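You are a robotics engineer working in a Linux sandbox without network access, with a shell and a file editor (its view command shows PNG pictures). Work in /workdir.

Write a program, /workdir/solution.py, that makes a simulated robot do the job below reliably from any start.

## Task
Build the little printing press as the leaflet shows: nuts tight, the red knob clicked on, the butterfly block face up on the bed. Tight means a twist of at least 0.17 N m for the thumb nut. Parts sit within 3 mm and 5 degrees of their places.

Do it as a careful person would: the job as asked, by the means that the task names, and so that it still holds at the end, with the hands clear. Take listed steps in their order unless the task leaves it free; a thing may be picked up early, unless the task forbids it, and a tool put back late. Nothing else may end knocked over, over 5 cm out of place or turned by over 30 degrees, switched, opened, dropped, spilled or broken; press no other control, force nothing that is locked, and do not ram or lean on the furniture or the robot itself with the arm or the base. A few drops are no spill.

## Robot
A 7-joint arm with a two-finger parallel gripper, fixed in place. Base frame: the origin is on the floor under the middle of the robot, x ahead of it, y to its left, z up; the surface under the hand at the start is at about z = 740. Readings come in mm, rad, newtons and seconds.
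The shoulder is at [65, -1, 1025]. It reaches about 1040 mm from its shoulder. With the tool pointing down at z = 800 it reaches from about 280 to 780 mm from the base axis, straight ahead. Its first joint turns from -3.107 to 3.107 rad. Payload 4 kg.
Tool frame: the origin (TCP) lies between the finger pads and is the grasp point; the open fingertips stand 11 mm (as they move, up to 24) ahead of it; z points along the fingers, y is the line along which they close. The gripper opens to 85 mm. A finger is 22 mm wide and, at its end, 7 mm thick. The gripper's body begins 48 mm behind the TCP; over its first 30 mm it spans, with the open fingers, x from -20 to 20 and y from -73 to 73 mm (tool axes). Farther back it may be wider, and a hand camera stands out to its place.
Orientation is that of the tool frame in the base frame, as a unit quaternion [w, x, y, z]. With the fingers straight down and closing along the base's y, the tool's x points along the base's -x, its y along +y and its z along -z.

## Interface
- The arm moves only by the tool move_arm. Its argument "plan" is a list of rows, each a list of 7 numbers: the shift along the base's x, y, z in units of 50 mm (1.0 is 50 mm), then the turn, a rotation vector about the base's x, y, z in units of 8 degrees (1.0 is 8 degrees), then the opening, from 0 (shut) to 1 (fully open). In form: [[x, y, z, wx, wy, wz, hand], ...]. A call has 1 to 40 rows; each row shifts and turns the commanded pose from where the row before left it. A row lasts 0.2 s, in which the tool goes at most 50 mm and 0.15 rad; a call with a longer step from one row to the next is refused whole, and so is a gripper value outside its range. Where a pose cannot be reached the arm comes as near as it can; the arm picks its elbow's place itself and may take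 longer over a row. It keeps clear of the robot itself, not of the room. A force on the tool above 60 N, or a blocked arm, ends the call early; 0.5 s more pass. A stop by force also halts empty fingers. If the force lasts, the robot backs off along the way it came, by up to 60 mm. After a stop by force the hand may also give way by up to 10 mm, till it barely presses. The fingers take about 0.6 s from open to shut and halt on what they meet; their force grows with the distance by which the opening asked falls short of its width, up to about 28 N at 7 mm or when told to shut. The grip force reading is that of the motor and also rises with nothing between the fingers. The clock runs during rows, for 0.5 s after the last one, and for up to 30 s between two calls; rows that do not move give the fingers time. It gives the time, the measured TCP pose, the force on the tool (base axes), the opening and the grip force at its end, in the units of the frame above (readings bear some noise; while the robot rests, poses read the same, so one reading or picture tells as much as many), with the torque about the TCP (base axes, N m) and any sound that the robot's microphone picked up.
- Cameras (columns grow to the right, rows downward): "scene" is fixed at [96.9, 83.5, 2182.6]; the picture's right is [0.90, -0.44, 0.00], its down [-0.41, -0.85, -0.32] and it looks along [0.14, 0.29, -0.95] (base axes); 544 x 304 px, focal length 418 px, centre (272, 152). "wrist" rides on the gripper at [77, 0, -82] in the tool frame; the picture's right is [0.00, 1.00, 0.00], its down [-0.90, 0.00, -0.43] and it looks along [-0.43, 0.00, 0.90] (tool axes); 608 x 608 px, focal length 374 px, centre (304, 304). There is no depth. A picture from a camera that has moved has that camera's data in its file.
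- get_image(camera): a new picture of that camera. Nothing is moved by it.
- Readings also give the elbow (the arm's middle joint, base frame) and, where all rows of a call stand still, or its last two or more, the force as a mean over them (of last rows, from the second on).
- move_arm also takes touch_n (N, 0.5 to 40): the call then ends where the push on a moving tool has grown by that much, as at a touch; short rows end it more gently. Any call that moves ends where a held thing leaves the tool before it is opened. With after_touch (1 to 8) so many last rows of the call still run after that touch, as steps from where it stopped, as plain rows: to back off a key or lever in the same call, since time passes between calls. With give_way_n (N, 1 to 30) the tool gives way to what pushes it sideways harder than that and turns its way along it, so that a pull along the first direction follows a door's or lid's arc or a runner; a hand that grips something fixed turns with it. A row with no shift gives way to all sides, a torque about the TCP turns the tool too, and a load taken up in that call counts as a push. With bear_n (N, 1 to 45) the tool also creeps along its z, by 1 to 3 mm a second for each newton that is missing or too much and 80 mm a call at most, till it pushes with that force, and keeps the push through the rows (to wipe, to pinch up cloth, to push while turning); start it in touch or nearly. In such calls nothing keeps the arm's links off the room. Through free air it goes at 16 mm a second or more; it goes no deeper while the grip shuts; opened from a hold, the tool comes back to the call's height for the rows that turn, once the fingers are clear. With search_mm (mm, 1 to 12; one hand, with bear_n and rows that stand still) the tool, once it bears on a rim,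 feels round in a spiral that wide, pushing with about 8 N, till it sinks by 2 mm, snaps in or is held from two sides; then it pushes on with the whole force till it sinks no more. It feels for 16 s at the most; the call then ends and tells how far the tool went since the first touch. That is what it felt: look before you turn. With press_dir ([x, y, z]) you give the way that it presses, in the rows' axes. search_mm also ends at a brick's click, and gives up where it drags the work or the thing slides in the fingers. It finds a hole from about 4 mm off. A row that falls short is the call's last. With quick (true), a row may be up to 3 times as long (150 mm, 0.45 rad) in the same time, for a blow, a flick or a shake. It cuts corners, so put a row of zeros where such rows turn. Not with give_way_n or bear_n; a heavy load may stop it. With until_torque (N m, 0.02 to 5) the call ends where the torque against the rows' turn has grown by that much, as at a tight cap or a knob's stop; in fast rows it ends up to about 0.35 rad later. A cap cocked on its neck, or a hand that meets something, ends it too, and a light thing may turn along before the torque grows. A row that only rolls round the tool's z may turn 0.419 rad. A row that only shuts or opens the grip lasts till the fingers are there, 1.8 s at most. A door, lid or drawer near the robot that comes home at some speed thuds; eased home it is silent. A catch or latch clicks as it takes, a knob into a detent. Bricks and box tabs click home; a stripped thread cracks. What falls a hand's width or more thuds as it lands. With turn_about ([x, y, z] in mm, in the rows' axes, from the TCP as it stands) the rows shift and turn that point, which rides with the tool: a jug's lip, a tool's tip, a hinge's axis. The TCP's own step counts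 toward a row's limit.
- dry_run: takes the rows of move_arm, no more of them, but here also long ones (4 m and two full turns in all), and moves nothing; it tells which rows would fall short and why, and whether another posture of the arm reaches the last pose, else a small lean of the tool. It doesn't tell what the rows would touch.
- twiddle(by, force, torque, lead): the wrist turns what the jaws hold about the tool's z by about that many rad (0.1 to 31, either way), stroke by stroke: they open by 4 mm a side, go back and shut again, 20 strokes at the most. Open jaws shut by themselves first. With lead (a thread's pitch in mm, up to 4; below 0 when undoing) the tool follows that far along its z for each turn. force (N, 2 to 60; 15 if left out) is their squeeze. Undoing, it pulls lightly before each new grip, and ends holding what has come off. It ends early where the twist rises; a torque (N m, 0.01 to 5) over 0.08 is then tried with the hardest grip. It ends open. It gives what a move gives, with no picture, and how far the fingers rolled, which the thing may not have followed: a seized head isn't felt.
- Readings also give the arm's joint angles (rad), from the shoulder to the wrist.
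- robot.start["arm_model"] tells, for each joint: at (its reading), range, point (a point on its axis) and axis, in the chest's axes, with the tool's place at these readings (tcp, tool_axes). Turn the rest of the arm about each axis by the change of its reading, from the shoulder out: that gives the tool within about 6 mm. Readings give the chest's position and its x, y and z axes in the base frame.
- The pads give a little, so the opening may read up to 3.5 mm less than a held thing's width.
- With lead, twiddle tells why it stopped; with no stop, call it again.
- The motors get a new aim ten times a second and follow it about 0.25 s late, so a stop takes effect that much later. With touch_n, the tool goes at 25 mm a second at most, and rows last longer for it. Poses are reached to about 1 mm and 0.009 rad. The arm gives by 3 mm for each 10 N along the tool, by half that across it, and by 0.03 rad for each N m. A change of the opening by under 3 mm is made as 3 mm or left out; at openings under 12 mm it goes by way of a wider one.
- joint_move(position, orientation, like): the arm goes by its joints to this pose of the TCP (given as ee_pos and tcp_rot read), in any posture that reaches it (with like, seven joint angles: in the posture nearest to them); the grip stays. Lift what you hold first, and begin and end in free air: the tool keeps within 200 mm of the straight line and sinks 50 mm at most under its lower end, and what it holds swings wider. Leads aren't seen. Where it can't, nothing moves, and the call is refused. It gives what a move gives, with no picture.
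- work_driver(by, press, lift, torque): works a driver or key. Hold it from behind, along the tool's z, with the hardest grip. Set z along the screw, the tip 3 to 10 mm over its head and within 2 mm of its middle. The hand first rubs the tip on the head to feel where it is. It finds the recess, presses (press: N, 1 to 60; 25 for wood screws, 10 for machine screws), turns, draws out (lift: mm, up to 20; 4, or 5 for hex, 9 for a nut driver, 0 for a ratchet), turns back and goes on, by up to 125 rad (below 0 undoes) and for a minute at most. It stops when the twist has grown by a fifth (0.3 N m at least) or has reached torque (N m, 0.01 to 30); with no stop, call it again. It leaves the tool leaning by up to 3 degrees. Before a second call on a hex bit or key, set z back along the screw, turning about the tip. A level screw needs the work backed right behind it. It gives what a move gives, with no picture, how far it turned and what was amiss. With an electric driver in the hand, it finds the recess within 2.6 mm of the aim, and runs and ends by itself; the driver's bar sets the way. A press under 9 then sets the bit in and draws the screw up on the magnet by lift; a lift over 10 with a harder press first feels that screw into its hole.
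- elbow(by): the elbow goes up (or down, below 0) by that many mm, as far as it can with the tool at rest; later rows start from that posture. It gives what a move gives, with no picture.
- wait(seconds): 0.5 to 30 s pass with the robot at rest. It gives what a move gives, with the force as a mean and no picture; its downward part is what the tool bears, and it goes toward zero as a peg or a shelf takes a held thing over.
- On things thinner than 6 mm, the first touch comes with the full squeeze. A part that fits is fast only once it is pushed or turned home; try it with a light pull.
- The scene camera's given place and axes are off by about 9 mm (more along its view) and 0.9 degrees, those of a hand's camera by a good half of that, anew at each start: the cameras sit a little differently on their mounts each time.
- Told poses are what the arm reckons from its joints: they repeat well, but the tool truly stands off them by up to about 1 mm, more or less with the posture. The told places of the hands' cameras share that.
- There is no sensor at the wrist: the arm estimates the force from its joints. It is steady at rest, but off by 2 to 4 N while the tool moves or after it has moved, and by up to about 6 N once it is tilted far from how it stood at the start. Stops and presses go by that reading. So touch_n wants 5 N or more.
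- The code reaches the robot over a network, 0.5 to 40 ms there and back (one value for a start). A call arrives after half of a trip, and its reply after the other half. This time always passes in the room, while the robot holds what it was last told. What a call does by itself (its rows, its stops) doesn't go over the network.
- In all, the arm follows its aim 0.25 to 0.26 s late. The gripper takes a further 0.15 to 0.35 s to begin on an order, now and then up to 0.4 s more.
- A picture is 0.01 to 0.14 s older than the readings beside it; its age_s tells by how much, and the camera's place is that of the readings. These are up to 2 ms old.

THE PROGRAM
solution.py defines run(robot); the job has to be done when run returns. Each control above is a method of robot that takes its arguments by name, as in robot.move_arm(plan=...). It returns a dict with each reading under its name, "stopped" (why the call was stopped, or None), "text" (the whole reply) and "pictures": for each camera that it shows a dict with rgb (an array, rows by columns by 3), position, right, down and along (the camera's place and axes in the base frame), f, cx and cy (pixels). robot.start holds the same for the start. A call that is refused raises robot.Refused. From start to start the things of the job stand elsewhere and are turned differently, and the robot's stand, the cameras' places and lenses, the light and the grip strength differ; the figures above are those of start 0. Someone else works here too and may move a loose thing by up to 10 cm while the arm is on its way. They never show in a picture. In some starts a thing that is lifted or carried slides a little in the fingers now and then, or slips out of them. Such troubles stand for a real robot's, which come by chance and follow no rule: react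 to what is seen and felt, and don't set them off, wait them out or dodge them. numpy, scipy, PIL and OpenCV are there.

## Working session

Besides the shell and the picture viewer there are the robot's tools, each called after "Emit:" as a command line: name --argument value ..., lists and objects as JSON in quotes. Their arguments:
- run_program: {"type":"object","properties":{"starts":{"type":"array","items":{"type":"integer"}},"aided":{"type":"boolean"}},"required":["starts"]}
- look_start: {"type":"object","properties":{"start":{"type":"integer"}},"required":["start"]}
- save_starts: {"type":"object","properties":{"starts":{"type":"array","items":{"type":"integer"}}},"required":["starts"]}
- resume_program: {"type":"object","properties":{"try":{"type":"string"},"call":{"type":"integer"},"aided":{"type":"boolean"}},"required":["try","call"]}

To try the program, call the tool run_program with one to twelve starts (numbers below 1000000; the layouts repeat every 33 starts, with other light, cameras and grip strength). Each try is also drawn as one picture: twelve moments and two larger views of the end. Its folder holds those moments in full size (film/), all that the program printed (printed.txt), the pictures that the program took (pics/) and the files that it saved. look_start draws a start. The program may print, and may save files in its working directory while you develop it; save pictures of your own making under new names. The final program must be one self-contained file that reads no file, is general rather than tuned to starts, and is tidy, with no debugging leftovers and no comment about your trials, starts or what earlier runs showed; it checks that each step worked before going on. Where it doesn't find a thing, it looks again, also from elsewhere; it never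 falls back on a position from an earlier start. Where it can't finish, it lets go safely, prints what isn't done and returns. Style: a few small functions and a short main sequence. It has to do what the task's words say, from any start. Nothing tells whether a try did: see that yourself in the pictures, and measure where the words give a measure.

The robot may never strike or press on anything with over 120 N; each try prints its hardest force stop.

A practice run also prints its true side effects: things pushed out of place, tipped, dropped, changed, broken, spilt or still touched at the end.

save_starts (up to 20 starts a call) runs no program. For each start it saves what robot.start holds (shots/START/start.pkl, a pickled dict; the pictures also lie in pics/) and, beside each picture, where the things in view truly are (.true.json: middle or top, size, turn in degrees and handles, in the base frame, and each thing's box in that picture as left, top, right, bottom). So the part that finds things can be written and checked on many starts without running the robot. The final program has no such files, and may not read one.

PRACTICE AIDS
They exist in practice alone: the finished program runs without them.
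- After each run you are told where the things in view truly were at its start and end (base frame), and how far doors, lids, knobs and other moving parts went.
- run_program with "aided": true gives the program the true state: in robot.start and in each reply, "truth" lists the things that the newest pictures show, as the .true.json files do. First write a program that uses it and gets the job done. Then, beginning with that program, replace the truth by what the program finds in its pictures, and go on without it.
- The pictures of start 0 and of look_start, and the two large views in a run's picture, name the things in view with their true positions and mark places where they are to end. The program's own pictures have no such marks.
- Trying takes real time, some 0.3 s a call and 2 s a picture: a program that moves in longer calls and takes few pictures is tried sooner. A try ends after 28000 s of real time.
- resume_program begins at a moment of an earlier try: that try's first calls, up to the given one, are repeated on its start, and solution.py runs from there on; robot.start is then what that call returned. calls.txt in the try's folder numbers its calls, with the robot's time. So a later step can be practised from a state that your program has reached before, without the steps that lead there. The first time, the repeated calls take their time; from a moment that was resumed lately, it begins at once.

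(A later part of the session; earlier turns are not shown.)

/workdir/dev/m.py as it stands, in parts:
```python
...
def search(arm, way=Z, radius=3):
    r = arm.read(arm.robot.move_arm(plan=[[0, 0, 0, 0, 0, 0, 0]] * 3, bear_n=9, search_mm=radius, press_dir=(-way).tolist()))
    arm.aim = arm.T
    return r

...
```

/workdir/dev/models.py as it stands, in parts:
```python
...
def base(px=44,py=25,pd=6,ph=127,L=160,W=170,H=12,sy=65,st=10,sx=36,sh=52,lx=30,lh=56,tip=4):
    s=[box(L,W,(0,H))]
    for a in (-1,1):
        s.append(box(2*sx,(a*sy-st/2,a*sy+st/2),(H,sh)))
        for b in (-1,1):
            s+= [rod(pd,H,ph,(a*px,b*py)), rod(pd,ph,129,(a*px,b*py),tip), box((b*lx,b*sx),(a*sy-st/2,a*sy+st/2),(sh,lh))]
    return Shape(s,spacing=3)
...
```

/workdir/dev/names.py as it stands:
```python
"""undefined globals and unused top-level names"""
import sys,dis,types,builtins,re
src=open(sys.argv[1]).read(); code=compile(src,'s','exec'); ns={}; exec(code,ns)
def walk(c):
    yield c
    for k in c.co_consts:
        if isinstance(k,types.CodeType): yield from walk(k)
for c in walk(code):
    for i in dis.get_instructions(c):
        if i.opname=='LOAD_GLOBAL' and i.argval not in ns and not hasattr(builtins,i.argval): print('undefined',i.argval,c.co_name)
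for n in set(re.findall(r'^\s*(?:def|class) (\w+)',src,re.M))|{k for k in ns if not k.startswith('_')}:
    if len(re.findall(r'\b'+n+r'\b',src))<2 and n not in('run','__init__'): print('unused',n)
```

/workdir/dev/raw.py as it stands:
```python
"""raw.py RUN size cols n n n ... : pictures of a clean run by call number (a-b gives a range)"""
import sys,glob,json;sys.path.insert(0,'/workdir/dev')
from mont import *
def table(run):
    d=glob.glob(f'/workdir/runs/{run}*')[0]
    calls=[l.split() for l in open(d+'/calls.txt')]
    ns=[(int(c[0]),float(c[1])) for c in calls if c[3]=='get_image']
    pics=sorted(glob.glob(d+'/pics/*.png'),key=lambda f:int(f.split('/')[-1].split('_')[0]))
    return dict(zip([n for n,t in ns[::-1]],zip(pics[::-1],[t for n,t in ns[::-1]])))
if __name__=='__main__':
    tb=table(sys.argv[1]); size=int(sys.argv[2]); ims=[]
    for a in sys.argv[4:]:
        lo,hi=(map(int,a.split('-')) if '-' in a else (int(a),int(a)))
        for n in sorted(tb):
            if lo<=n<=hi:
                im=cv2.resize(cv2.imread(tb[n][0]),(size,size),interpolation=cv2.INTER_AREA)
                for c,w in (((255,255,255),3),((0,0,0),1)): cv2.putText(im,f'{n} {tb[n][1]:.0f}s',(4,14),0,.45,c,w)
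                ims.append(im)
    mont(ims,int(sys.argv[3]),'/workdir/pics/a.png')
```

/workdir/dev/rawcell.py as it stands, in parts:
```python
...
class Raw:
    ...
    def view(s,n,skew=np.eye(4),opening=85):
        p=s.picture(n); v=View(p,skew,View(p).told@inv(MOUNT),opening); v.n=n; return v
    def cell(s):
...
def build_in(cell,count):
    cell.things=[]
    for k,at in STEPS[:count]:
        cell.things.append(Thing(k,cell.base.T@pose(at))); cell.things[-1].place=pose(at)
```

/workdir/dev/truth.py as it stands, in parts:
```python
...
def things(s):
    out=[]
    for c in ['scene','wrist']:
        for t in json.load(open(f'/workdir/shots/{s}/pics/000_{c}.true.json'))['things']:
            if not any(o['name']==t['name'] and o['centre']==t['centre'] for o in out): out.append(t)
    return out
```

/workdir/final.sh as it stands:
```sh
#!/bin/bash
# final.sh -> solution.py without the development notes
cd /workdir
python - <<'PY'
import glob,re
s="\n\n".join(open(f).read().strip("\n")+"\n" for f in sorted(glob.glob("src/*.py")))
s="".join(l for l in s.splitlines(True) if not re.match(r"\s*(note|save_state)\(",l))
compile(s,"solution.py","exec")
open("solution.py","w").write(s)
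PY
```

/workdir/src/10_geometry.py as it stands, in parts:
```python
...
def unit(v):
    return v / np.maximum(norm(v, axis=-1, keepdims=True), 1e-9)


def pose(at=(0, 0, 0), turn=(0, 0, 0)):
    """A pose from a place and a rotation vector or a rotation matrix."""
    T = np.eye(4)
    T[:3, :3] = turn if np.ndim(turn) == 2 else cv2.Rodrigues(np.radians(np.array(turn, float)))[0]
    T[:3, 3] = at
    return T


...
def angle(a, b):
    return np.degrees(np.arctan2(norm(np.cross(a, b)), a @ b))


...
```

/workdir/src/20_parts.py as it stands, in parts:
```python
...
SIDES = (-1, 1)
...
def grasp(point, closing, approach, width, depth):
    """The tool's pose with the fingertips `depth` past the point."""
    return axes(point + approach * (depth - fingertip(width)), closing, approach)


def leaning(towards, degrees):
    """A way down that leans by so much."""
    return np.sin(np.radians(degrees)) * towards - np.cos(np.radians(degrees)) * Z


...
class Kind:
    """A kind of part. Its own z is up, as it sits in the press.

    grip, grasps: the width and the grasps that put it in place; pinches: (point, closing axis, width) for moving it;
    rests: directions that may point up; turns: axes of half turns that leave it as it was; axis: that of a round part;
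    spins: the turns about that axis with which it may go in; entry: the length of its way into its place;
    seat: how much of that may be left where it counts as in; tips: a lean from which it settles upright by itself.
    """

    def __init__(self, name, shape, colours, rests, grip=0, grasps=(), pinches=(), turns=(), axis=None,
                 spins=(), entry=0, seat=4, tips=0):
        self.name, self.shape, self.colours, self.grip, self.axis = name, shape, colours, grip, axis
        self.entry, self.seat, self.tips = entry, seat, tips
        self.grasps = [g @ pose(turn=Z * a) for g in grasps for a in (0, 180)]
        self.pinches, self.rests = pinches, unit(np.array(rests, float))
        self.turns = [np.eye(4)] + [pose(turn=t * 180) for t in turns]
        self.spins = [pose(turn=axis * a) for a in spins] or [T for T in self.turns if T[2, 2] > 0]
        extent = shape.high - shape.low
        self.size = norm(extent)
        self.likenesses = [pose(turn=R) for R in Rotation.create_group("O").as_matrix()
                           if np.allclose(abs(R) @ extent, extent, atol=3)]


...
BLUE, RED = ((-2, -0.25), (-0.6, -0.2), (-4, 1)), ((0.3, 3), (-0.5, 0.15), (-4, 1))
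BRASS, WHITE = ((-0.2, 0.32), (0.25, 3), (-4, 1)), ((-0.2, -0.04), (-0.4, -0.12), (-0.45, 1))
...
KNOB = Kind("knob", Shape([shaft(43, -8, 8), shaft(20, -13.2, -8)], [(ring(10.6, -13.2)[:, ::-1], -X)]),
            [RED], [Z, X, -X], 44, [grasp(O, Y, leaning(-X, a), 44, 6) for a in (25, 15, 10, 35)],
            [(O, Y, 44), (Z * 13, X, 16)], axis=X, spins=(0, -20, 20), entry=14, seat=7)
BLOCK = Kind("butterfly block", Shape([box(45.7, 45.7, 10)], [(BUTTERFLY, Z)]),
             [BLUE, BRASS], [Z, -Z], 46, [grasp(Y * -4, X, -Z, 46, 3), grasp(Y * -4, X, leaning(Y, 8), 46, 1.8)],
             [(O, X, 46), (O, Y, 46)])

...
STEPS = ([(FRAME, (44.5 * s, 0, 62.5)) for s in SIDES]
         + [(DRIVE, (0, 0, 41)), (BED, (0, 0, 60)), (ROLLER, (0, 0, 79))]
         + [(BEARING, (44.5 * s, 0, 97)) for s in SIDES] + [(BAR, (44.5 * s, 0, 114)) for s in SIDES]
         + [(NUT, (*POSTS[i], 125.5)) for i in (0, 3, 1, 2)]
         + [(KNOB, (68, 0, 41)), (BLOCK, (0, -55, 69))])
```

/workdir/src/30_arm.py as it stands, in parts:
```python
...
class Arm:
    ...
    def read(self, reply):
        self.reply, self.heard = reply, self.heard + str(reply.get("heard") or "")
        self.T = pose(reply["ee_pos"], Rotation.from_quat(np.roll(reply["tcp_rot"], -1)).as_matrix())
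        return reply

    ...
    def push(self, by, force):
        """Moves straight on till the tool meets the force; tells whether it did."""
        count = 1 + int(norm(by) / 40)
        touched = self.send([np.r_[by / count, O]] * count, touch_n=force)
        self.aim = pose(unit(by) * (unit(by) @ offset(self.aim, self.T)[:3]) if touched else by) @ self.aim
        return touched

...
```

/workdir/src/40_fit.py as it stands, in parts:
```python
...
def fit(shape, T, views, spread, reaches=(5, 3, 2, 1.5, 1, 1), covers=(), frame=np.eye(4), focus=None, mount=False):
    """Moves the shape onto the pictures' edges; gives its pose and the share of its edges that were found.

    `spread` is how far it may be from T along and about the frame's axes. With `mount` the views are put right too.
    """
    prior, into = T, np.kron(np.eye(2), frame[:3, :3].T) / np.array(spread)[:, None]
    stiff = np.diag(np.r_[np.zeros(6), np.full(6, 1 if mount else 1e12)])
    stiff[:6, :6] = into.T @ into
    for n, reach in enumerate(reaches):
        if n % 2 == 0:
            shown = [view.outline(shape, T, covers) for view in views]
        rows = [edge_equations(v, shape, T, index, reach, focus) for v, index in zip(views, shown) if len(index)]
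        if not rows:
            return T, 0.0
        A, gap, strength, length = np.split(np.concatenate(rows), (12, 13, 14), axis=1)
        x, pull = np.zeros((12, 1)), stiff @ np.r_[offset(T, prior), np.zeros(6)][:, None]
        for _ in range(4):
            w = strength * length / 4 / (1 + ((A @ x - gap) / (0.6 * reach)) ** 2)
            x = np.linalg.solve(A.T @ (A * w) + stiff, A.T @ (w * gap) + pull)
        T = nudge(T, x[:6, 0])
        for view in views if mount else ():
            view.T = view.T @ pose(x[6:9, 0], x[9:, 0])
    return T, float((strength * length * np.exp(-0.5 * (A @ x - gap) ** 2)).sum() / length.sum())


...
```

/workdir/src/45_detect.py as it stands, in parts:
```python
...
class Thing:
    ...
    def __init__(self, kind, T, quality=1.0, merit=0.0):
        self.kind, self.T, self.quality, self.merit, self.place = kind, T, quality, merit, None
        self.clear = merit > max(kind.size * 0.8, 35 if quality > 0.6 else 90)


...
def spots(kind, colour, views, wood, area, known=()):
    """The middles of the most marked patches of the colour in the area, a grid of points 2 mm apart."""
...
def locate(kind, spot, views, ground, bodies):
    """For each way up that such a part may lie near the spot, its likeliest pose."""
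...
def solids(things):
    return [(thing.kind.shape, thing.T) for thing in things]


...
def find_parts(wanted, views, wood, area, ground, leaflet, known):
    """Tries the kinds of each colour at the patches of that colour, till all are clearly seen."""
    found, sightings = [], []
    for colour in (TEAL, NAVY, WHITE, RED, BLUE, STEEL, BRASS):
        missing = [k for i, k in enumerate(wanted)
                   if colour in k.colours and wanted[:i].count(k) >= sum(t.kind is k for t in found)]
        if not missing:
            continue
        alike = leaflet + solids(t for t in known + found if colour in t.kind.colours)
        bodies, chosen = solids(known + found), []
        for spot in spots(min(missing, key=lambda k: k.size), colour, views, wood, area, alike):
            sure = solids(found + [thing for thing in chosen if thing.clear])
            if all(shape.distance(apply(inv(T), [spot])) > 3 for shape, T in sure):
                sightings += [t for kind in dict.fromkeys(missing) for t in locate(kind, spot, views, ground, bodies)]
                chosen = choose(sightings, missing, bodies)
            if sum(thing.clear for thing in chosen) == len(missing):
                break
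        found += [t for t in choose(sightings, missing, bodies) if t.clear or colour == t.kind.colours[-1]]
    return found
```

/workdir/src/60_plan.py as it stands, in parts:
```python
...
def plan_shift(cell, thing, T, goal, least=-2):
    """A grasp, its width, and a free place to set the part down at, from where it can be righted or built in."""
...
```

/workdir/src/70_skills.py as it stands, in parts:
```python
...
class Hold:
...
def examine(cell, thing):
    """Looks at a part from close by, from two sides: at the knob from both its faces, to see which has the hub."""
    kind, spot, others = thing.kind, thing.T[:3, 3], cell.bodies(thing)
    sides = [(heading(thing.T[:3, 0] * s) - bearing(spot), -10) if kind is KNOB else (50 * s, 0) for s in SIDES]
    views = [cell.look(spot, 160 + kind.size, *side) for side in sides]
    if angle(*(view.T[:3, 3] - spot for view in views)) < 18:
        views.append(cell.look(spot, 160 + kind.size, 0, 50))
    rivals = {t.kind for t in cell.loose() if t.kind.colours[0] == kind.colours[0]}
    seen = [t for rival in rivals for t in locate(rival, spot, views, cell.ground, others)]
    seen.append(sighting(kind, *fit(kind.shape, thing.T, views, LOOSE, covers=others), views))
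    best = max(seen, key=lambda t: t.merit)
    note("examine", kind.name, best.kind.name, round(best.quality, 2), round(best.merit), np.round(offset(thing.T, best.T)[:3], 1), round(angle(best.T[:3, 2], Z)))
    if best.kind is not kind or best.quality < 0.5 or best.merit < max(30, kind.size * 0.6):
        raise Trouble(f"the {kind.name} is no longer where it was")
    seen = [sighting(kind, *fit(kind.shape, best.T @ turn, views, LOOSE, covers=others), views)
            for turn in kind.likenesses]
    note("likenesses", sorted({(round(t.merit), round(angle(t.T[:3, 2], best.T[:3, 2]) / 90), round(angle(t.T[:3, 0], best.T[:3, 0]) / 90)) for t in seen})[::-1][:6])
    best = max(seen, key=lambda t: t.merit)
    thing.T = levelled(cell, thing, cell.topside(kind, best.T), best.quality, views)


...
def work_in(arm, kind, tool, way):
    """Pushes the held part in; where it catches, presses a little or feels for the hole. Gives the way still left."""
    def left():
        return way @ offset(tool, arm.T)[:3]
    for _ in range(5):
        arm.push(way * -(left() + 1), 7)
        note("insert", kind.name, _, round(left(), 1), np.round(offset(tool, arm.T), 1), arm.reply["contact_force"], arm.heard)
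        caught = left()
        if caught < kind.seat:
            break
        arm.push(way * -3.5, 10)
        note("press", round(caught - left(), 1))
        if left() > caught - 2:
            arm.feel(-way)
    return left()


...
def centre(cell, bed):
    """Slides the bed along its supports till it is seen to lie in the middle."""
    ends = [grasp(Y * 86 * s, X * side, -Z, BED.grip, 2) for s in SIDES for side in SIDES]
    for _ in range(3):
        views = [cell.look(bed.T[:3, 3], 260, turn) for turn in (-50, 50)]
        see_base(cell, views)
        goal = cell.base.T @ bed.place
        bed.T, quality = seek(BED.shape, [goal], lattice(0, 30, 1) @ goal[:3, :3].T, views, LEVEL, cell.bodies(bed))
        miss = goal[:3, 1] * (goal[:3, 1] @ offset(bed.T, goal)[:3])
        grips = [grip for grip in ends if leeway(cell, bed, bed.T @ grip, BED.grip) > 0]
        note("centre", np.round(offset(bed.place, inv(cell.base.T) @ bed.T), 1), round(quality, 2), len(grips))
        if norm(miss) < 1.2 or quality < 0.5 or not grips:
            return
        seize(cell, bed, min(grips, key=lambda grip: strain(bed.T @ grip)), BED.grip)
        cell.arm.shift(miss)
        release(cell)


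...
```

View /workdir/pics/a.png

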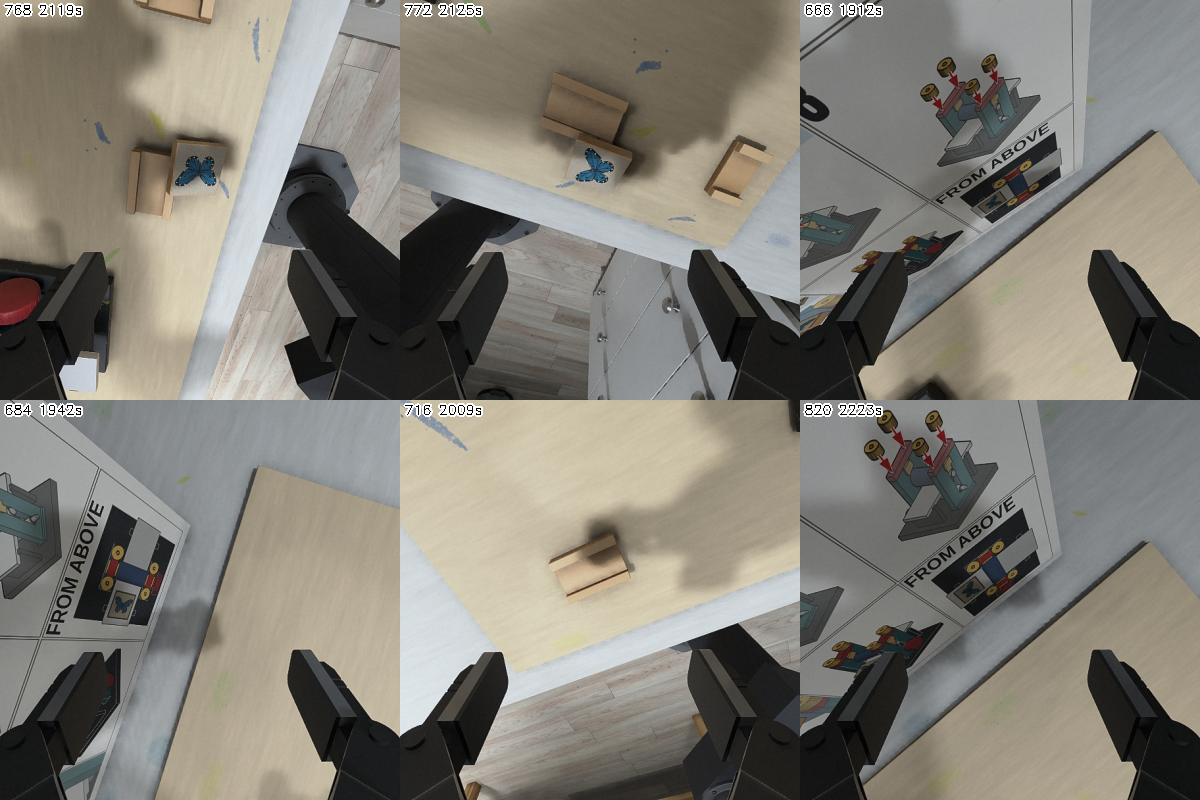

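```bash
cd /workdir && cat > dev/t_blk.py <<'E'
exec(open('/workdir/dev/rawcell.py').read())
import time
r=Raw('038_start328'); cell=r.cell(); build_in(cell,14)
print([ (n,round(r.tb[n][1])) for n in r.ns if n>600])
def show(t): return (t.kind.name,np.round(t.T[:3,3]).tolist(),round(angle(t.T[:3,2],Z)),round(t.quality,2),round(t.merit),t.clear)
for a,b in ((621,639),(645,663)):
    views=[r.view(n,cell.skew) for n in r.ns if a<=n<=b]; t0=time.time()
    press=[cell.base]+cell.things
    area=cell.area(press)
    for colour in (BLUE,BRASS):
        alike=cell.leaflet+solids(t for t in press if colour in t.kind.colours)
        for spot in spots(BLOCK,colour,views,cell.wood,area,alike):
            ts=list(locate(BLOCK,spot,views,cell.ground,solids(press)))
            print('blue' if colour is BLUE else 'brass',np.round(spot),[show(t)[1:] for t in ts])
    print(time.time()-t0)
E
OMP_NUM_THREADS=1 python dev/t_blk.py
```

```text
[(602, 1794), (605, 1799), (609, 1805), (613, 1813), (621, 1828), (623, 1830), (625, 1832), (627, 1834), (629, 1836), (631, 1838), (633, 1841), (635, 1844), (637, 1846), (639, 1849), (641, 1854), (643, 1858), (645, 1863), (647, 1864), (649, 1867), (651, 1869), (653, 1871), (655, 1874), (657, 1876), (659, 1879), (661, 1882), (663, 1884), (666, 1912), (670, 1917), (674, 1922), (684, 1942), (688, 1949), (692, 1955), (695, 1964), (697, 1966), (699, 1968), (701, 1970), (703, 1972), (705, 1975), (707, 1977), (709, 1980), (711, 1982), (713, 1985), (716, 2009), (720, 2015), (723, 2018), (725, 2020), (727, 2023), (729, 2025), (731, 2027), (733, 2030), (735, 2032), (737, 2035), (739, 2038), (741, 2040), (743, 2061), (745, 2065), (747, 2070), (749, 2072), (751, 2074), (753, 2076), (755, 2078), (757, 2081), (759, 2083), (761, 2086), (763, 2088), (765, 2091),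 (768, 2119), (772, 2125), (775, 2131), (777, 2133), (779, 2135), (781, 2137), (783, 2139), (785, 2142), (787, 2144), (789, 2147), (791, 2150), (793, 2152), (795, 2171), (797, 2175), (799, 2179), (801, 2180), (803, 2183), (805, 2185), (807, 2187), (809, 2190), (811, 2192), (813, 2195), (815, 2198), (817, 2200), (820, 2223), (824, 2228), (828, 2234), (838, 2256), (842, 2262), (846, 2268), (849, 2277), (851, 2279), (853, 2281), (855, 2283), (857, 2285), (859, 2288), (861, 2290), (863, 2292), (865, 2295), (867, 2298), (870, 2310), (874, 2315), (878, 2320), (888, 2341), (892, 2346), (896, 2352), (899, 2360), (901, 2362), (903, 2365), (905, 2367), (907, 2369), (909, 2372), (911, 2374), (913, 2377), (915, 2380), (917, 2382), (920, 2405), (924, 2410), (928, 2414), (931, 2425), (933, 2427), (935, 2429), (937, 2431), (939, 2433), (941, 2436), (943, 2438), (945, 2441), (947, 2443), (949, 2446), (952, 2458), (956, 2462), (960, 2467)]
blue [497. 412. 843.] [([484.0, 421.0, 817.0], 1, 0.36, 1, np.False_), ([480.0, 394.0, 859.0], 168, 0.65, 80, np.True_)]
blue [497. 412. 842.] [([483.0, 421.0, 817.0], 1, 0.37, 4, np.False_), ([480.0, 394.0, 859.0], 168, 0.65, 80, np.True_)]
blue [542. 141. 754.] [([547.0, 146.0, 756.0], 5, 0.46, 47, np.False_), ([547.0, 146.0, 755.0], 175, 0.48, 39, np.False_)]
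blue [813. 362. 745.] [([805.0, 366.0, 745.0], 5, 0.46, 27, np.False_), ([805.0, 366.0, 745.0], 173, 0.5, 31, np.False_)]
blue [813. 362. 745.] [([805.0, 367.0, 746.0], 9, 0.45, 32, np.False_), ([805.0, 366.0, 746.0], 174, 0.5, 31, np.False_)]
blue [405. 485. 754.] [([404.0, 467.0, 753.0], 2, 0.13, -2, np.False_), ([420.0, 484.0, 753.0], 178, 0.17, -2, np.False_)]
blue [557. 322. 755.] [([536.0, 331.0, 750.0], 2, 0.11, -1, np.False_), ([564.0, 326.0, 766.0], 176, 0.17, -1, np.False_)]
blue [555. 333. 760.] [([535.0, 349.0, 799.0], 5, 0.28, 1, np.False_), ([536.0, 349.0, 801.0], 175, 0.32, 0, np.False_)]
blue [481. 422. 834.] [([491.0, 404.0, 875.0], 10, 0.33, 15, np.False_), ([491.0, 404.0, 877.0], 177, 0.45, 35, np.False_)]
blue [734.  46. 745.] [([729.0, 61.0, 744.0], 1, 0.2, -3, np.False_), ([718.0, 51.0, 744.0], 179, 0.19, -1, np.False_)]
brass [238. 834. 745.] [([234.0, 827.0, 746.0], 1, 0.37, 8, np.False_), ([234.0, 827.0, 745.0], 179, 0.5, 23, np.False_)]
brass [261. 864. 745.] [([257.0, 880.0, 745.0], 9, 0.4, 13, np.False_), ([257.0, 879.0, 746.0], 171, 0.5, 22, np.False_)]
brass [280. 889. 745.] [([272.0, 874.0, 746.0], 2, 0.29, 4, np.False_), ([262.0, 899.0, 747.0], 173, 0.46, 15, np.False_)]
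brass [270. 877. 745.] [([256.0, 879.0, 744.0], 12, 0.38, 12, np.False_), ([256.0, 878.0, 746.0], 168, 0.48, 21, np.False_)]
brass [645.  71. 762.] [([664.0, 84.0, 761.0], 4, 0.3, 5, np.False_), ([664.0, 84.0, 761.0], 176, 0.36, 11, np.False_)]
brass [556. 165. 762.] [([547.0, 146.0, 755.0], 5, 0.42, 34, np.False_), ([547.0, 146.0, 755.0], 175, 0.48, 40, np.False_)]
brass [576. 161. 760.] [([558.0, 141.0, 754.0], 5, 0.35, 8, np.False_), ([561.0, 179.0, 762.0], 177, 0.39, 9, np.False_)]
brass [819. 359. 745.] [([806.0, 366.0, 743.0], 6, 0.46, 33, np.False_), ([804.0, 367.0, 748.0], 170, 0.55, 44, np.False_)]
brass [818. 360. 745.] [([805.0, 367.0, 747.0], 9, 0.5, 40, np.False_), ([807.0, 366.0, 744.0], 171, 0.48, 34, np.False_)]
brass [819. 359. 745.] [([805.0, 366.0, 744.0], 8, 0.47, 31, np.False_), ([805.0, 366.0, 747.0], 173, 0.51, 33, np.False_)]
brass [233. 505. 768.] [([224.0, 517.0, 754.0], 1, 0.38, 11, np.False_), ([224.0, 517.0, 753.0], 179, 0.49, 25, np.False_)]
brass [664.  90. 762.] [([654.0, 94.0, 760.0], 3, 0.3, 6, np.False_), ([654.0, 94.0, 761.0], 176, 0.41, 17, np.False_)]
brass [815. 369. 745.] [([805.0, 367.0, 747.0], 9, 0.5, 41, np.False_), ([805.0, 366.0, 746.0], 174, 0.5, 31, np.False_)]
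brass [476. 316. 764.] [([492.0, 327.0, 758.0], 8, 0.56, 55, np.False_), ([492.0, 328.0, 760.0], 177, 0.65, 81, np.True_)]
12.19374966621399
blue [499. 409. 844.] [([487.0, 427.0, 754.0], 0, 0.0, 0, np.False_), ([487.0, 427.0, 754.0], 180, 0.0, 0, np.False_)]
blue [542. 140. 754.] [([544.0, 140.0, 757.0], 5, 0.44, 32, np.False_), ([549.0, 145.0, 754.0], 176, 0.46, 32, np.False_)]
blue [568. 337. 757.] [([551.0, 356.0, 786.0], 3, 0.19, -1, np.False_), ([551.0, 355.0, 787.0], 178, 0.18, -1, np.False_)]
blue [815. 363. 745.] [([810.0, 359.0, 743.0], 6, 0.42, 19, np.False_), ([814.0, 351.0, 746.0], 170, 0.47, 30, np.False_)]
blue [815. 363. 745.] [([814.0, 350.0, 748.0], 8, 0.41, 23, np.False_), ([814.0, 351.0, 746.0], 169, 0.47, 30, np.False_)]
blue [472. 442. 829.] [([466.0, 457.0, 754.0], 0, 0.0, 0, np.False_), ([463.0, 460.0, 758.0], 174, 0.77, 63, np.True_)]
blue [575. 416. 769.] [([581.0, 412.0, 769.0], 9, 0.47, 40, np.False_), ([581.0, 412.0, 768.0], 171, 0.62, 76, np.True_)]
blue [541. 308. 754.] [([528.0, 326.0, 758.0], 6, 0.15, -2, np.False_), ([531.0, 323.0, 755.0], 176, 0.1, 0, np.False_)]
blue [535. 276. 754.] [([514.0, 296.0, 754.0], 7, 0.1, -1, np.False_), ([531.0, 296.0, 749.0], 177, 0.11, -1, np.False_)]
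brass [237. 833. 745.] [([233.0, 827.0, 746.0], 3, 0.33, 9, np.False_), ([233.0, 827.0, 746.0], 177, 0.48, 26, np.False_)]
brass [261. 863. 745.] [([272.0, 874.0, 745.0], 3, 0.32, 9, np.False_), ([257.0, 879.0, 746.0], 172, 0.5, 21, np.False_)]
brass [296. 908. 745.] [([307.0, 924.0, 745.0], 9, 0.37, 7, np.False_), ([306.0, 925.0, 745.0], 175, 0.47, 15, np.False_)]
brass [271. 877. 745.] [([272.0, 874.0, 746.0], 4, 0.32, 6, np.False_), ([257.0, 879.0, 746.0], 172, 0.5, 22, np.False_)]
brass [554. 166. 763.] [([550.0, 147.0, 752.0], 5, 0.39, 25, np.False_), ([549.0, 145.0, 754.0], 176, 0.46, 32, np.False_)]
brass [644.  72. 762.] [([665.0, 85.0, 762.0], 7, 0.28, 6, np.False_), ([664.0, 85.0, 761.0], 176, 0.4, 18, np.False_)]
brass [573. 160. 760.] [([552.0, 148.0, 753.0], 4, 0.39, 21, np.False_), ([551.0, 147.0, 753.0], 176, 0.41, 22, np.False_)]
brass [821. 362. 745.] [([813.0, 350.0, 747.0], 10, 0.39, 19, np.False_), ([815.0, 352.0, 747.0], 168, 0.52, 35, np.False_)]
brass [822. 360. 745.] [([811.0, 358.0, 743.0], 6, 0.41, 17, np.False_), ([813.0, 350.0, 747.0], 167, 0.47, 26, np.False_)]
brass [823. 359. 745.] [([811.0, 359.0, 743.0], 4, 0.45, 22, np.False_), ([815.0, 352.0, 747.0], 167, 0.52, 36, np.False_)]
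brass [819. 376. 745.] [([812.0, 360.0, 741.0], 1, 0.4, 17, np.False_), ([823.0, 370.0, 748.0], 171, 0.52, 37, np.False_)]
brass [236. 503. 767.] [([234.0, 508.0, 755.0], 4, 0.38, 14, np.False_), ([235.0, 509.0, 752.0], 163, 0.51, 37, np.False_)]
brass [657.  86. 761.] [([666.0, 83.0, 756.0], 6, 0.31, 6, np.False_), ([666.0, 83.0, 756.0], 173, 0.4, 18, np.False_)]
brass [234. 505. 767.] [([234.0, 509.0, 748.0], 10, 0.36, 14, np.False_), ([235.0, 509.0, 752.0], 163, 0.51, 37, np.False_)]
13.744175672531128
```

```bash
cd /workdir && cat > dev/t_exm.py <<'E'
import glob,re,collections,numpy as np
d=collections.defaultdict(list)
for f in glob.glob('runs/03[2-7]*/notes.txt')+glob.glob('runs/02[89]*/notes.txt')+glob.glob('runs/03[01]*/notes.txt'):
    for l in open(f):
        m=re.search(r'examine (side frame|drive roller|bed|top roller|bearing block|bridge bar|thumb nut|knob|butterfly block) (\D+) ([\d.]+) (-?\d+) \[(.*)\] (\d+)',l)
        if m and m[1]==m[2]: d[m[1]].append((int(m[4]),float(m[3]),int(m[6]),f.split('/')[1],l.split()[0]))
for k,v in d.items():
    v.sort(); print(k,len(v),np.percentile([x[0] for x in v],[5,50]).round(),v[:7])
print([x for x in d['butterfly block'] if x[2]>8])
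E
python dev/t_exm.py
```

```text
side frame 188 [320. 398.] [(35, 0.43, 88, '029_start265', '1351'), (230, 0.75, 91, '031_start304', '185'), (261, 0.68, 0, '031_start303', '41'), (262, 0.71, 0, '031_start302', '63'), (285, 0.73, 0, '031_start302', '39'), (292, 0.77, 0, '028_start292', '39'), (304, 0.72, 0, '037_start311', '44')]
drive roller 39 [132. 183.] [(70, 0.57, 0, '031_start302', '84'), (100, 0.63, 1, '037_start311', '115'), (135, 0.67, 0, '037_start313', '89'), (137, 0.7, 0, '028_start274', '84'), (138, 0.69, 0, '031_start303', '113'), (139, 0.7, 0, '028_start292', '84'), (143, 0.7, 0, '029_start266', '137')]
bed 172 [ 43. 320.] [(24, 0.42, 10, '029_start288', '222'), (25, 0.4, 9, '029_start288', '294'), (31, 0.44, 9, '029_start288', '390'), (34, 0.45, 11, '029_start288', '246'), (34, 0.45, 11, '029_start288', '318'), (34, 0.46, 11, '029_start288', '438'), (35, 0.43, 89, '031_start298', '212')]
top roller 133 [180. 193.] [(135, 0.71, 0, '031_start302', '132'), (144, 0.71, 1, '037_start311', '163'), (149, 0.71, 0, '028_start292', '132'), (166, 0.74, 0, '029_start266', '219'), (172, 0.72, 1, '037_start313', '137'), (173, 0.76, 0, '037_start315', '178'), (177, 0.75, 1, '031_start303', '161')]
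bearing block 138 [ 33. 109.] [(0, 0.03, 90, '030_start5', '126'), (5, 0.3, 87, '031_start301', '253'), (17, 0.39, 75, '031_start301', '341'), (21, 0.54, 98, '031_start301', '309'), (22, 0.47, 78, '031_start306', '228'), (23, 0.56, 178, '031_start301', '281'), (24, 0.62, 2, '031_start297', '408')]
bridge bar 142 [ 54. 266.] [(14, 0.44, 94, '030_start27', '75'), (44, 0.52, 10, '029_start265', '631'), (45, 0.52, 10, '029_start265', '249'), (46, 0.52, 10, '029_start265', '595'), (46, 0.53, 11, '029_start265', '413'), (50, 0.54, 11, '029_start265', '213'), (51, 0.55, 11, '029_start265', '523')]
thumb nut 216 [ 67. 115.] [(45, 0.67, 101, '037_start315', '336'), (48, 0.62, 1, '031_start302', '610'), (48, 0.63, 1, '031_start302', '573'), (48, 0.63, 2, '031_start302', '458'), (51, 0.63, 0, '031_start302', '499'), (52, 0.63, 85, '030_start18', '86'), (61, 0.64, 0, '037_start311', '389')]
knob 29 [68. 98.] [(48, 0.52, 1, '037_start321', '587'), (64, 0.55, 0, '037_start311', '519'), (74, 0.59, 0, '029_start295', '1594'), (79, 0.59, 0, '028_start292', '684'), (82, 0.6, 0, '029_start266', '636'), (84, 0.63, 0, '029_start268', '1098'), (85, 0.61, 1, '037_start325', '529')]
butterfly block 53 [102. 199.] [(90, 0.51, 8, '037_start311', '547'), (97, 0.56, 2, '030_start5', '134'), (98, 0.62, 179, '031_start298', '718'), (105, 0.57, 1, '030_start5', '148'), (120, 0.57, 8, '037_start313', '478'), (123, 0.59, 5, '031_start298', '680'), (126, 0.6, 0, '029_start266', '701')]
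[(98, 0.62, 179, '031_start298', '718'), (131, 0.72, 90, '031_start298', '742'), (272, 0.75, 22, '029_start267', '639')]
```

```bash
cd /workdir && cat > dev/t_blk2.py <<'E'
exec(open('/workdir/dev/rawcell.py').read())
import time
r=Raw('038_start328'); cell=r.cell(); build_in(cell,14)
def show(t): return (np.round(t.T[:3,3]).tolist(),round(angle(t.T[:3,2],Z)),round(t.quality,2),round(t.merit),bool(t.clear))
BLOCK.rests=unit(np.array([Z,-Z,(.38,0,1),(-.38,0,1),(0,.38,1),(0,-.38,1)],float))
press=[cell.base]+cell.things
for a,b in ((621,639),(645,663),(695,713),(723,741),(747,765),(775,793)):
    views=[r.view(n,cell.skew) for n in r.ns if a<=n<=b]; t0=time.time()
    print(a,[show(t) for t in locate(BLOCK,np.array([542,141,754.]),views,cell.ground,solids(press))],round(time.time()-t0,1))
    t0=time.time(); print('   ',[show(t) for t in find_parts([BLOCK],views,cell.wood,cell.area(press),cell.ground,cell.leaflet,press)],round(time.time()-t0,1))
for ns,spot in (((768,772),(548,146,763)),((666,670,674),(805,366,747)),((684,688,692),(805,366,747)),((716,720),(234,509,752)),((820,824,828),(805,366,747))):
    views=[r.view(n,cell.skew) for n in ns]
    print(ns,[show(t) for t in locate(BLOCK,np.array(spot,float),views,cell.ground,solids(press))])
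E
OMP_NUM_THREADS=1 python dev/t_blk2.py
```

```text
621 [([547.0, 146.0, 757.0], 4, 0.45, 43, False), ([547.0, 146.0, 755.0], 175, 0.48, 40, False), ([548.0, 146.0, 764.0], 25, 0.69, 184, True), ([548.0, 147.0, 764.0], 26, 0.53, 74, False), ([548.0, 147.0, 764.0], 26, 0.55, 80, False), ([548.0, 147.0, 764.0], 26, 0.57, 90, False)] 1.9
    [([480.0, 394.0, 859.0], 168, 0.65, 80, True)] 1.1
645 [([548.0, 146.0, 763.0], 4, 0.44, 37, False), ([549.0, 145.0, 755.0], 175, 0.46, 31, False), ([548.0, 146.0, 763.0], 25, 0.71, 183, True), ([548.0, 147.0, 763.0], 27, 0.54, 81, False), ([548.0, 147.0, 763.0], 25, 0.57, 88, False), ([548.0, 147.0, 763.0], 26, 0.59, 98, True)] 1.9
    [([548.0, 146.0, 763.0], 25, 0.71, 183, True)] 4.3
695 [([548.0, 147.0, 753.0], 4, 0.41, 33, False), ([548.0, 146.0, 753.0], 176, 0.45, 37, False), ([548.0, 147.0, 763.0], 25, 0.67, 176, True), ([548.0, 147.0, 763.0], 26, 0.52, 71, False), ([548.0, 147.0, 763.0], 26, 0.53, 78, False), ([548.0, 147.0, 763.0], 26, 0.56, 87, False)] 1.9
    [([548.0, 147.0, 763.0], 25, 0.67, 176, True)] 4.3
723 [([548.0, 145.0, 755.0], 5, 0.45, 44, False), ([548.0, 145.0, 755.0], 177, 0.48, 42, False), ([548.0, 146.0, 763.0], 25, 0.71, 195, True), ([548.0, 147.0, 763.0], 26, 0.55, 82, False), ([548.0, 147.0, 763.0], 25, 0.57, 92, True), ([548.0, 147.0, 763.0], 26, 0.58, 98, True)] 1.9
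    [([548.0, 146.0, 763.0], 25, 0.71, 195, True)] 3.6
747 [([548.0, 145.0, 754.0], 3, 0.46, 48, False), ([547.0, 146.0, 754.0], 178, 0.48, 42, False), ([548.0, 146.0, 763.0], 25, 0.71, 197, True), ([548.0, 147.0, 763.0], 26, 0.56, 84, False), ([548.0, 147.0, 763.0], 26, 0.57, 90, False), ([548.0, 147.0, 763.0], 26, 0.59, 98, True)] 1.9
    [([548.0, 146.0, 763.0], 25, 0.71, 197, True)] 4.3
775 [([548.0, 145.0, 755.0], 4, 0.43, 43, False), ([548.0, 146.0, 755.0], 178, 0.45, 35, False), ([548.0, 146.0, 763.0], 25, 0.69, 188, True), ([549.0, 147.0, 763.0], 27, 0.53, 76, False), ([548.0, 147.0, 763.0], 25, 0.55, 84, False), ([548.0, 147.0, 763.0], 26, 0.57, 95, True)] 1.9
    [([548.0, 146.0, 763.0], 25, 0.69, 188, True)] 3.6
(768, 772) [([545.0, 145.0, 754.0], 2, 0.38, 30, False), ([546.0, 143.0, 754.0], 170, 0.4, 22, False), ([548.0, 146.0, 764.0], 25, 0.65, 169, True), ([548.0, 147.0, 764.0], 25, 0.52, 70, False), ([548.0, 147.0, 764.0], 26, 0.53, 78, False), ([548.0, 147.0, 764.0], 26, 0.55, 89, False)]
(666, 670, 674) [([802.0, 367.0, 748.0], 4, 0.47, 54, False), ([792.0, 379.0, 748.0], 176, 0.55, 50, False), ([802.0, 366.0, 755.0], 17, 0.42, 38, False), ([803.0, 368.0, 753.0], 20, 0.44, 36, False), ([802.0, 367.0, 755.0], 20, 0.43, 45, False), ([792.0, 377.0, 752.0], 20, 0.43, 28, False)]
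(684, 688, 692) [([823.0, 379.0, 748.0], 7, 0.38, 20, False), ([822.0, 379.0, 750.0], 173, 0.44, 33, False), ([821.0, 379.0, 754.0], 24, 0.37, 20, False), ([818.0, 382.0, 753.0], 12, 0.42, 33, False), ([818.0, 382.0, 754.0], 20, 0.37, 22, False), ([821.0, 379.0, 754.0], 22, 0.36, 18, False)]
(716, 720) [([224.0, 517.0, 751.0], 9, 0.32, 4, False), ([224.0, 516.0, 751.0], 171, 0.39, 12, False), ([242.0, 516.0, 759.0], 15, 0.3, 1, False), ([242.0, 516.0, 759.0], 15, 0.3, 1, False), ([234.0, 508.0, 754.0], 12, 0.28, 3, False), ([242.0, 516.0, 759.0], 15, 0.31, 1, False)]
(820, 824, 828) [([824.0, 384.0, 744.0], 19, 0.39, 30, False), ([820.0, 381.0, 752.0], 177, 0.55, 61, False), ([820.0, 381.0, 758.0], 18, 0.43, 42, False), ([820.0, 381.0, 758.0], 19, 0.45, 44, False), ([820.0, 381.0, 757.0], 14, 0.41, 36, False), ([821.0, 381.0, 757.0], 17, 0.43, 43, False)]
```

```bash
cd /workdir && python - <<'E'
import re
def sub(f,a,b):
    s=open(f).read(); assert s.count(a)==1,(f,a,s.count(a)); open(f,'w').write(s.replace(a,b))
sub('src/20_parts.py','''    seat: how much of that may be left where it counts as in; tips: a lean from which it settles upright by itself.
''','''    seat: how much of that may be left where it counts as in; tips: a lean from which it settles upright by itself;
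    faint: a merit that a sighting of it may get by chance.
''')
sub('src/20_parts.py','spins=(), entry=0, seat=4, tips=0):','spins=(), entry=0, seat=4, tips=0, faint=30):')
sub('src/20_parts.py','self.entry, self.seat, self.tips = entry, seat, tips','self.entry, self.seat, self.tips, self.faint = entry, seat, tips, faint')
sub('src/20_parts.py','''             [BLUE, BRASS], [Z, -Z], 46, [grasp(Y * -4, X, -Z, 46, 3), grasp(Y * -4, X, leaning(Y, 8), 46, 1.8)],
             [(O, X, 46), (O, Y, 46)])''','''             [BLUE, BRASS], [Z, -Z] + [Z + 0.38 * s * side for side in (X, Y) for s in SIDES], 46,
             [grasp(Y * -4, X, -Z, 46, 3), grasp(Y * -4, X, leaning(Y, 8), 46, 1.8)], [(O, X, 46), (O, Y, 46)],
             faint=70)''')
sub('src/45_detect.py','35 if quality > 0.6 else 90)','kind.faint * 1.2 if quality > 0.6 else 90)')
sub('src/45_detect.py','''                sightings += [t for kind in dict.fromkeys(missing) for t in locate(kind, spot, views, ground, bodies)]
''','''                sightings += [t for kind in dict.fromkeys(missing) for t in locate(kind, spot, views, ground, bodies)
                              if colour is not BLUE or t.T[2, 2] > 0]  # The butterfly shows on a block that is face up.
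''')
sub('src/70_skills.py','best.merit < max(30, kind.size * 0.6)','best.merit < max(kind.faint, kind.size * 0.6)')
sub('src/70_skills.py','''    for _ in range(5):
        arm.push(way * -(left() + 1), 7)''','''    for _ in range(4):
        arm.push(way * -(left() + 1), 7)''')
E
cat > dev/t_blk2.py <<'E'
exec(open('/workdir/dev/rawcell.py').read())
import time
r=Raw('038_start328'); cell=r.cell(); build_in(cell,14)
def show(t): return (np.round(t.T[:3,3]).tolist(),round(angle(t.T[:3,2],Z)),round(t.quality,2),round(t.merit),bool(t.clear))
press=[cell.base]+cell.things
for a,b in ((621,639),(645,663),(695,713),(723,741),(747,765),(775,793)):
    views=[r.view(n,cell.skew) for n in r.ns if a<=n<=b]; t0=time.time()
    f=find_parts([BLOCK],views,cell.wood,cell.area(press),cell.ground,cell.leaflet,press)
    print(a,[show(t) for t in f],round(time.time()-t0,1))
th=f[0]; cell.things.append(th); goal=cell.base.T@pose(STEPS[-1][1]); t0=time.time()
p=plan_shift(cell,th,th.T,goal); print(p and (p[1],np.round(p[2][:3,3]),angle((th.T@p[0])[:3,2],-Z)),time.time()-t0)
E
OMP_NUM_THREADS=1 python dev/t_blk2.py; grep -n "insert\|press" runs/037_start3*/notes.txt | awk '{print $4,$5,$6,$7}' | head -0; grep -h " insert " runs/03[27]*/notes.txt runs/02[89]*/notes.txt | sed -E 's/.* insert ([a-z ]+) ([0-9]) .*/\1 \2/' | sort | uniq -c
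```

```text
621 [([548.0, 146.0, 764.0], 25, 0.69, 184, True)] 3.7
645 [([548.0, 146.0, 763.0], 25, 0.71, 183, True)] 4.3
695 [([548.0, 147.0, 763.0], 25, 0.67, 176, True)] 4.3
723 [([548.0, 146.0, 763.0], 25, 0.71, 195, True)] 3.5
747 [([548.0, 146.0, 763.0], 25, 0.71, 197, True)] 4.3
775 [([548.0, 146.0, 763.0], 25, 0.69, 188, True)] 3.7
(46, array([326., 447., 754.]), np.float64(20.014841994148806)) 0.8605918884277344
     54 bearing block 0
      5 bearing block 1
      2 bearing block 2
     27 bed 0
     54 bridge bar 0
     25 bridge bar 1
      1 bridge bar 2
     27 butterfly block 0
     30 drive roller 0
      1 drive roller 1
     27 knob 0
      1 knob 1
     67 side frame 0
     34 side frame 1
      8 side frame 2
      7 side frame 3
      7 side frame 4
    109 thumb nut 0
     14 thumb nut 1
     27 top roller 0
```

```bash
cd /workdir && python - <<'E'
def sub(f,a,b):
    s=open(f).read(); assert s.count(a)==1,(f,a,s.count(a)); open(f,'w').write(s.replace(a,b))
sub('src/70_skills.py','''    for _ in range(4):
        arm.push(way * -(left() + 1), 7)''','''    for _ in range(3):
        arm.push(way * -(left() + 1), 7)''')
sub('src/20_parts.py','''            [RED], [Z, X, -X], 44, [grasp(O, Y, leaning(-X, a), 44, 6) for a in (25, 15, 10, 35)],
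''','''            [RED], [Z, X, -X, (1, 0, 0.4), (-1, 0, 0.4)], 44,
            [grasp(O, Y, leaning(-X, a), 44, 6) for a in (25, 15, 10, 35)],
''')
E
time OMP_NUM_THREADS=1 timeout 560 python dev/t_all.py 037 2
```

```text
037_start307 37 22 unclear []
037_start309 37 26 unclear []
037_start307 283 6 unclear []
037_start309 406 5 unclear []
037_start313 38 19 unclear []
037_start311 37 25 unclear [('drive roller', 0.59, 95)]
037_start317 37 26 unclear []
037_start315 37 36 unclear [('thumb nut', 0.5, 22)]
037_start317 186 16 unclear []
037_start319 37 32 unclear []
037_start319 368 8 unclear []
037_start321 37 32 unclear []
037_start321 492 5 unclear []
037_start323 37 20 unclear []
037_start325 37 23 unclear []
real	2m35.808s
user	4m57.646s
sys	0m0.872s
```

```bash
cd /workdir && ./final.sh && python dev/names.py solution.py; awk 'length>120' solution.py; wc -l solution.py; cp solution.py solution_039.py; rm -rf src_039; cp -r src src_039
```

```text
1497 solution.py
```

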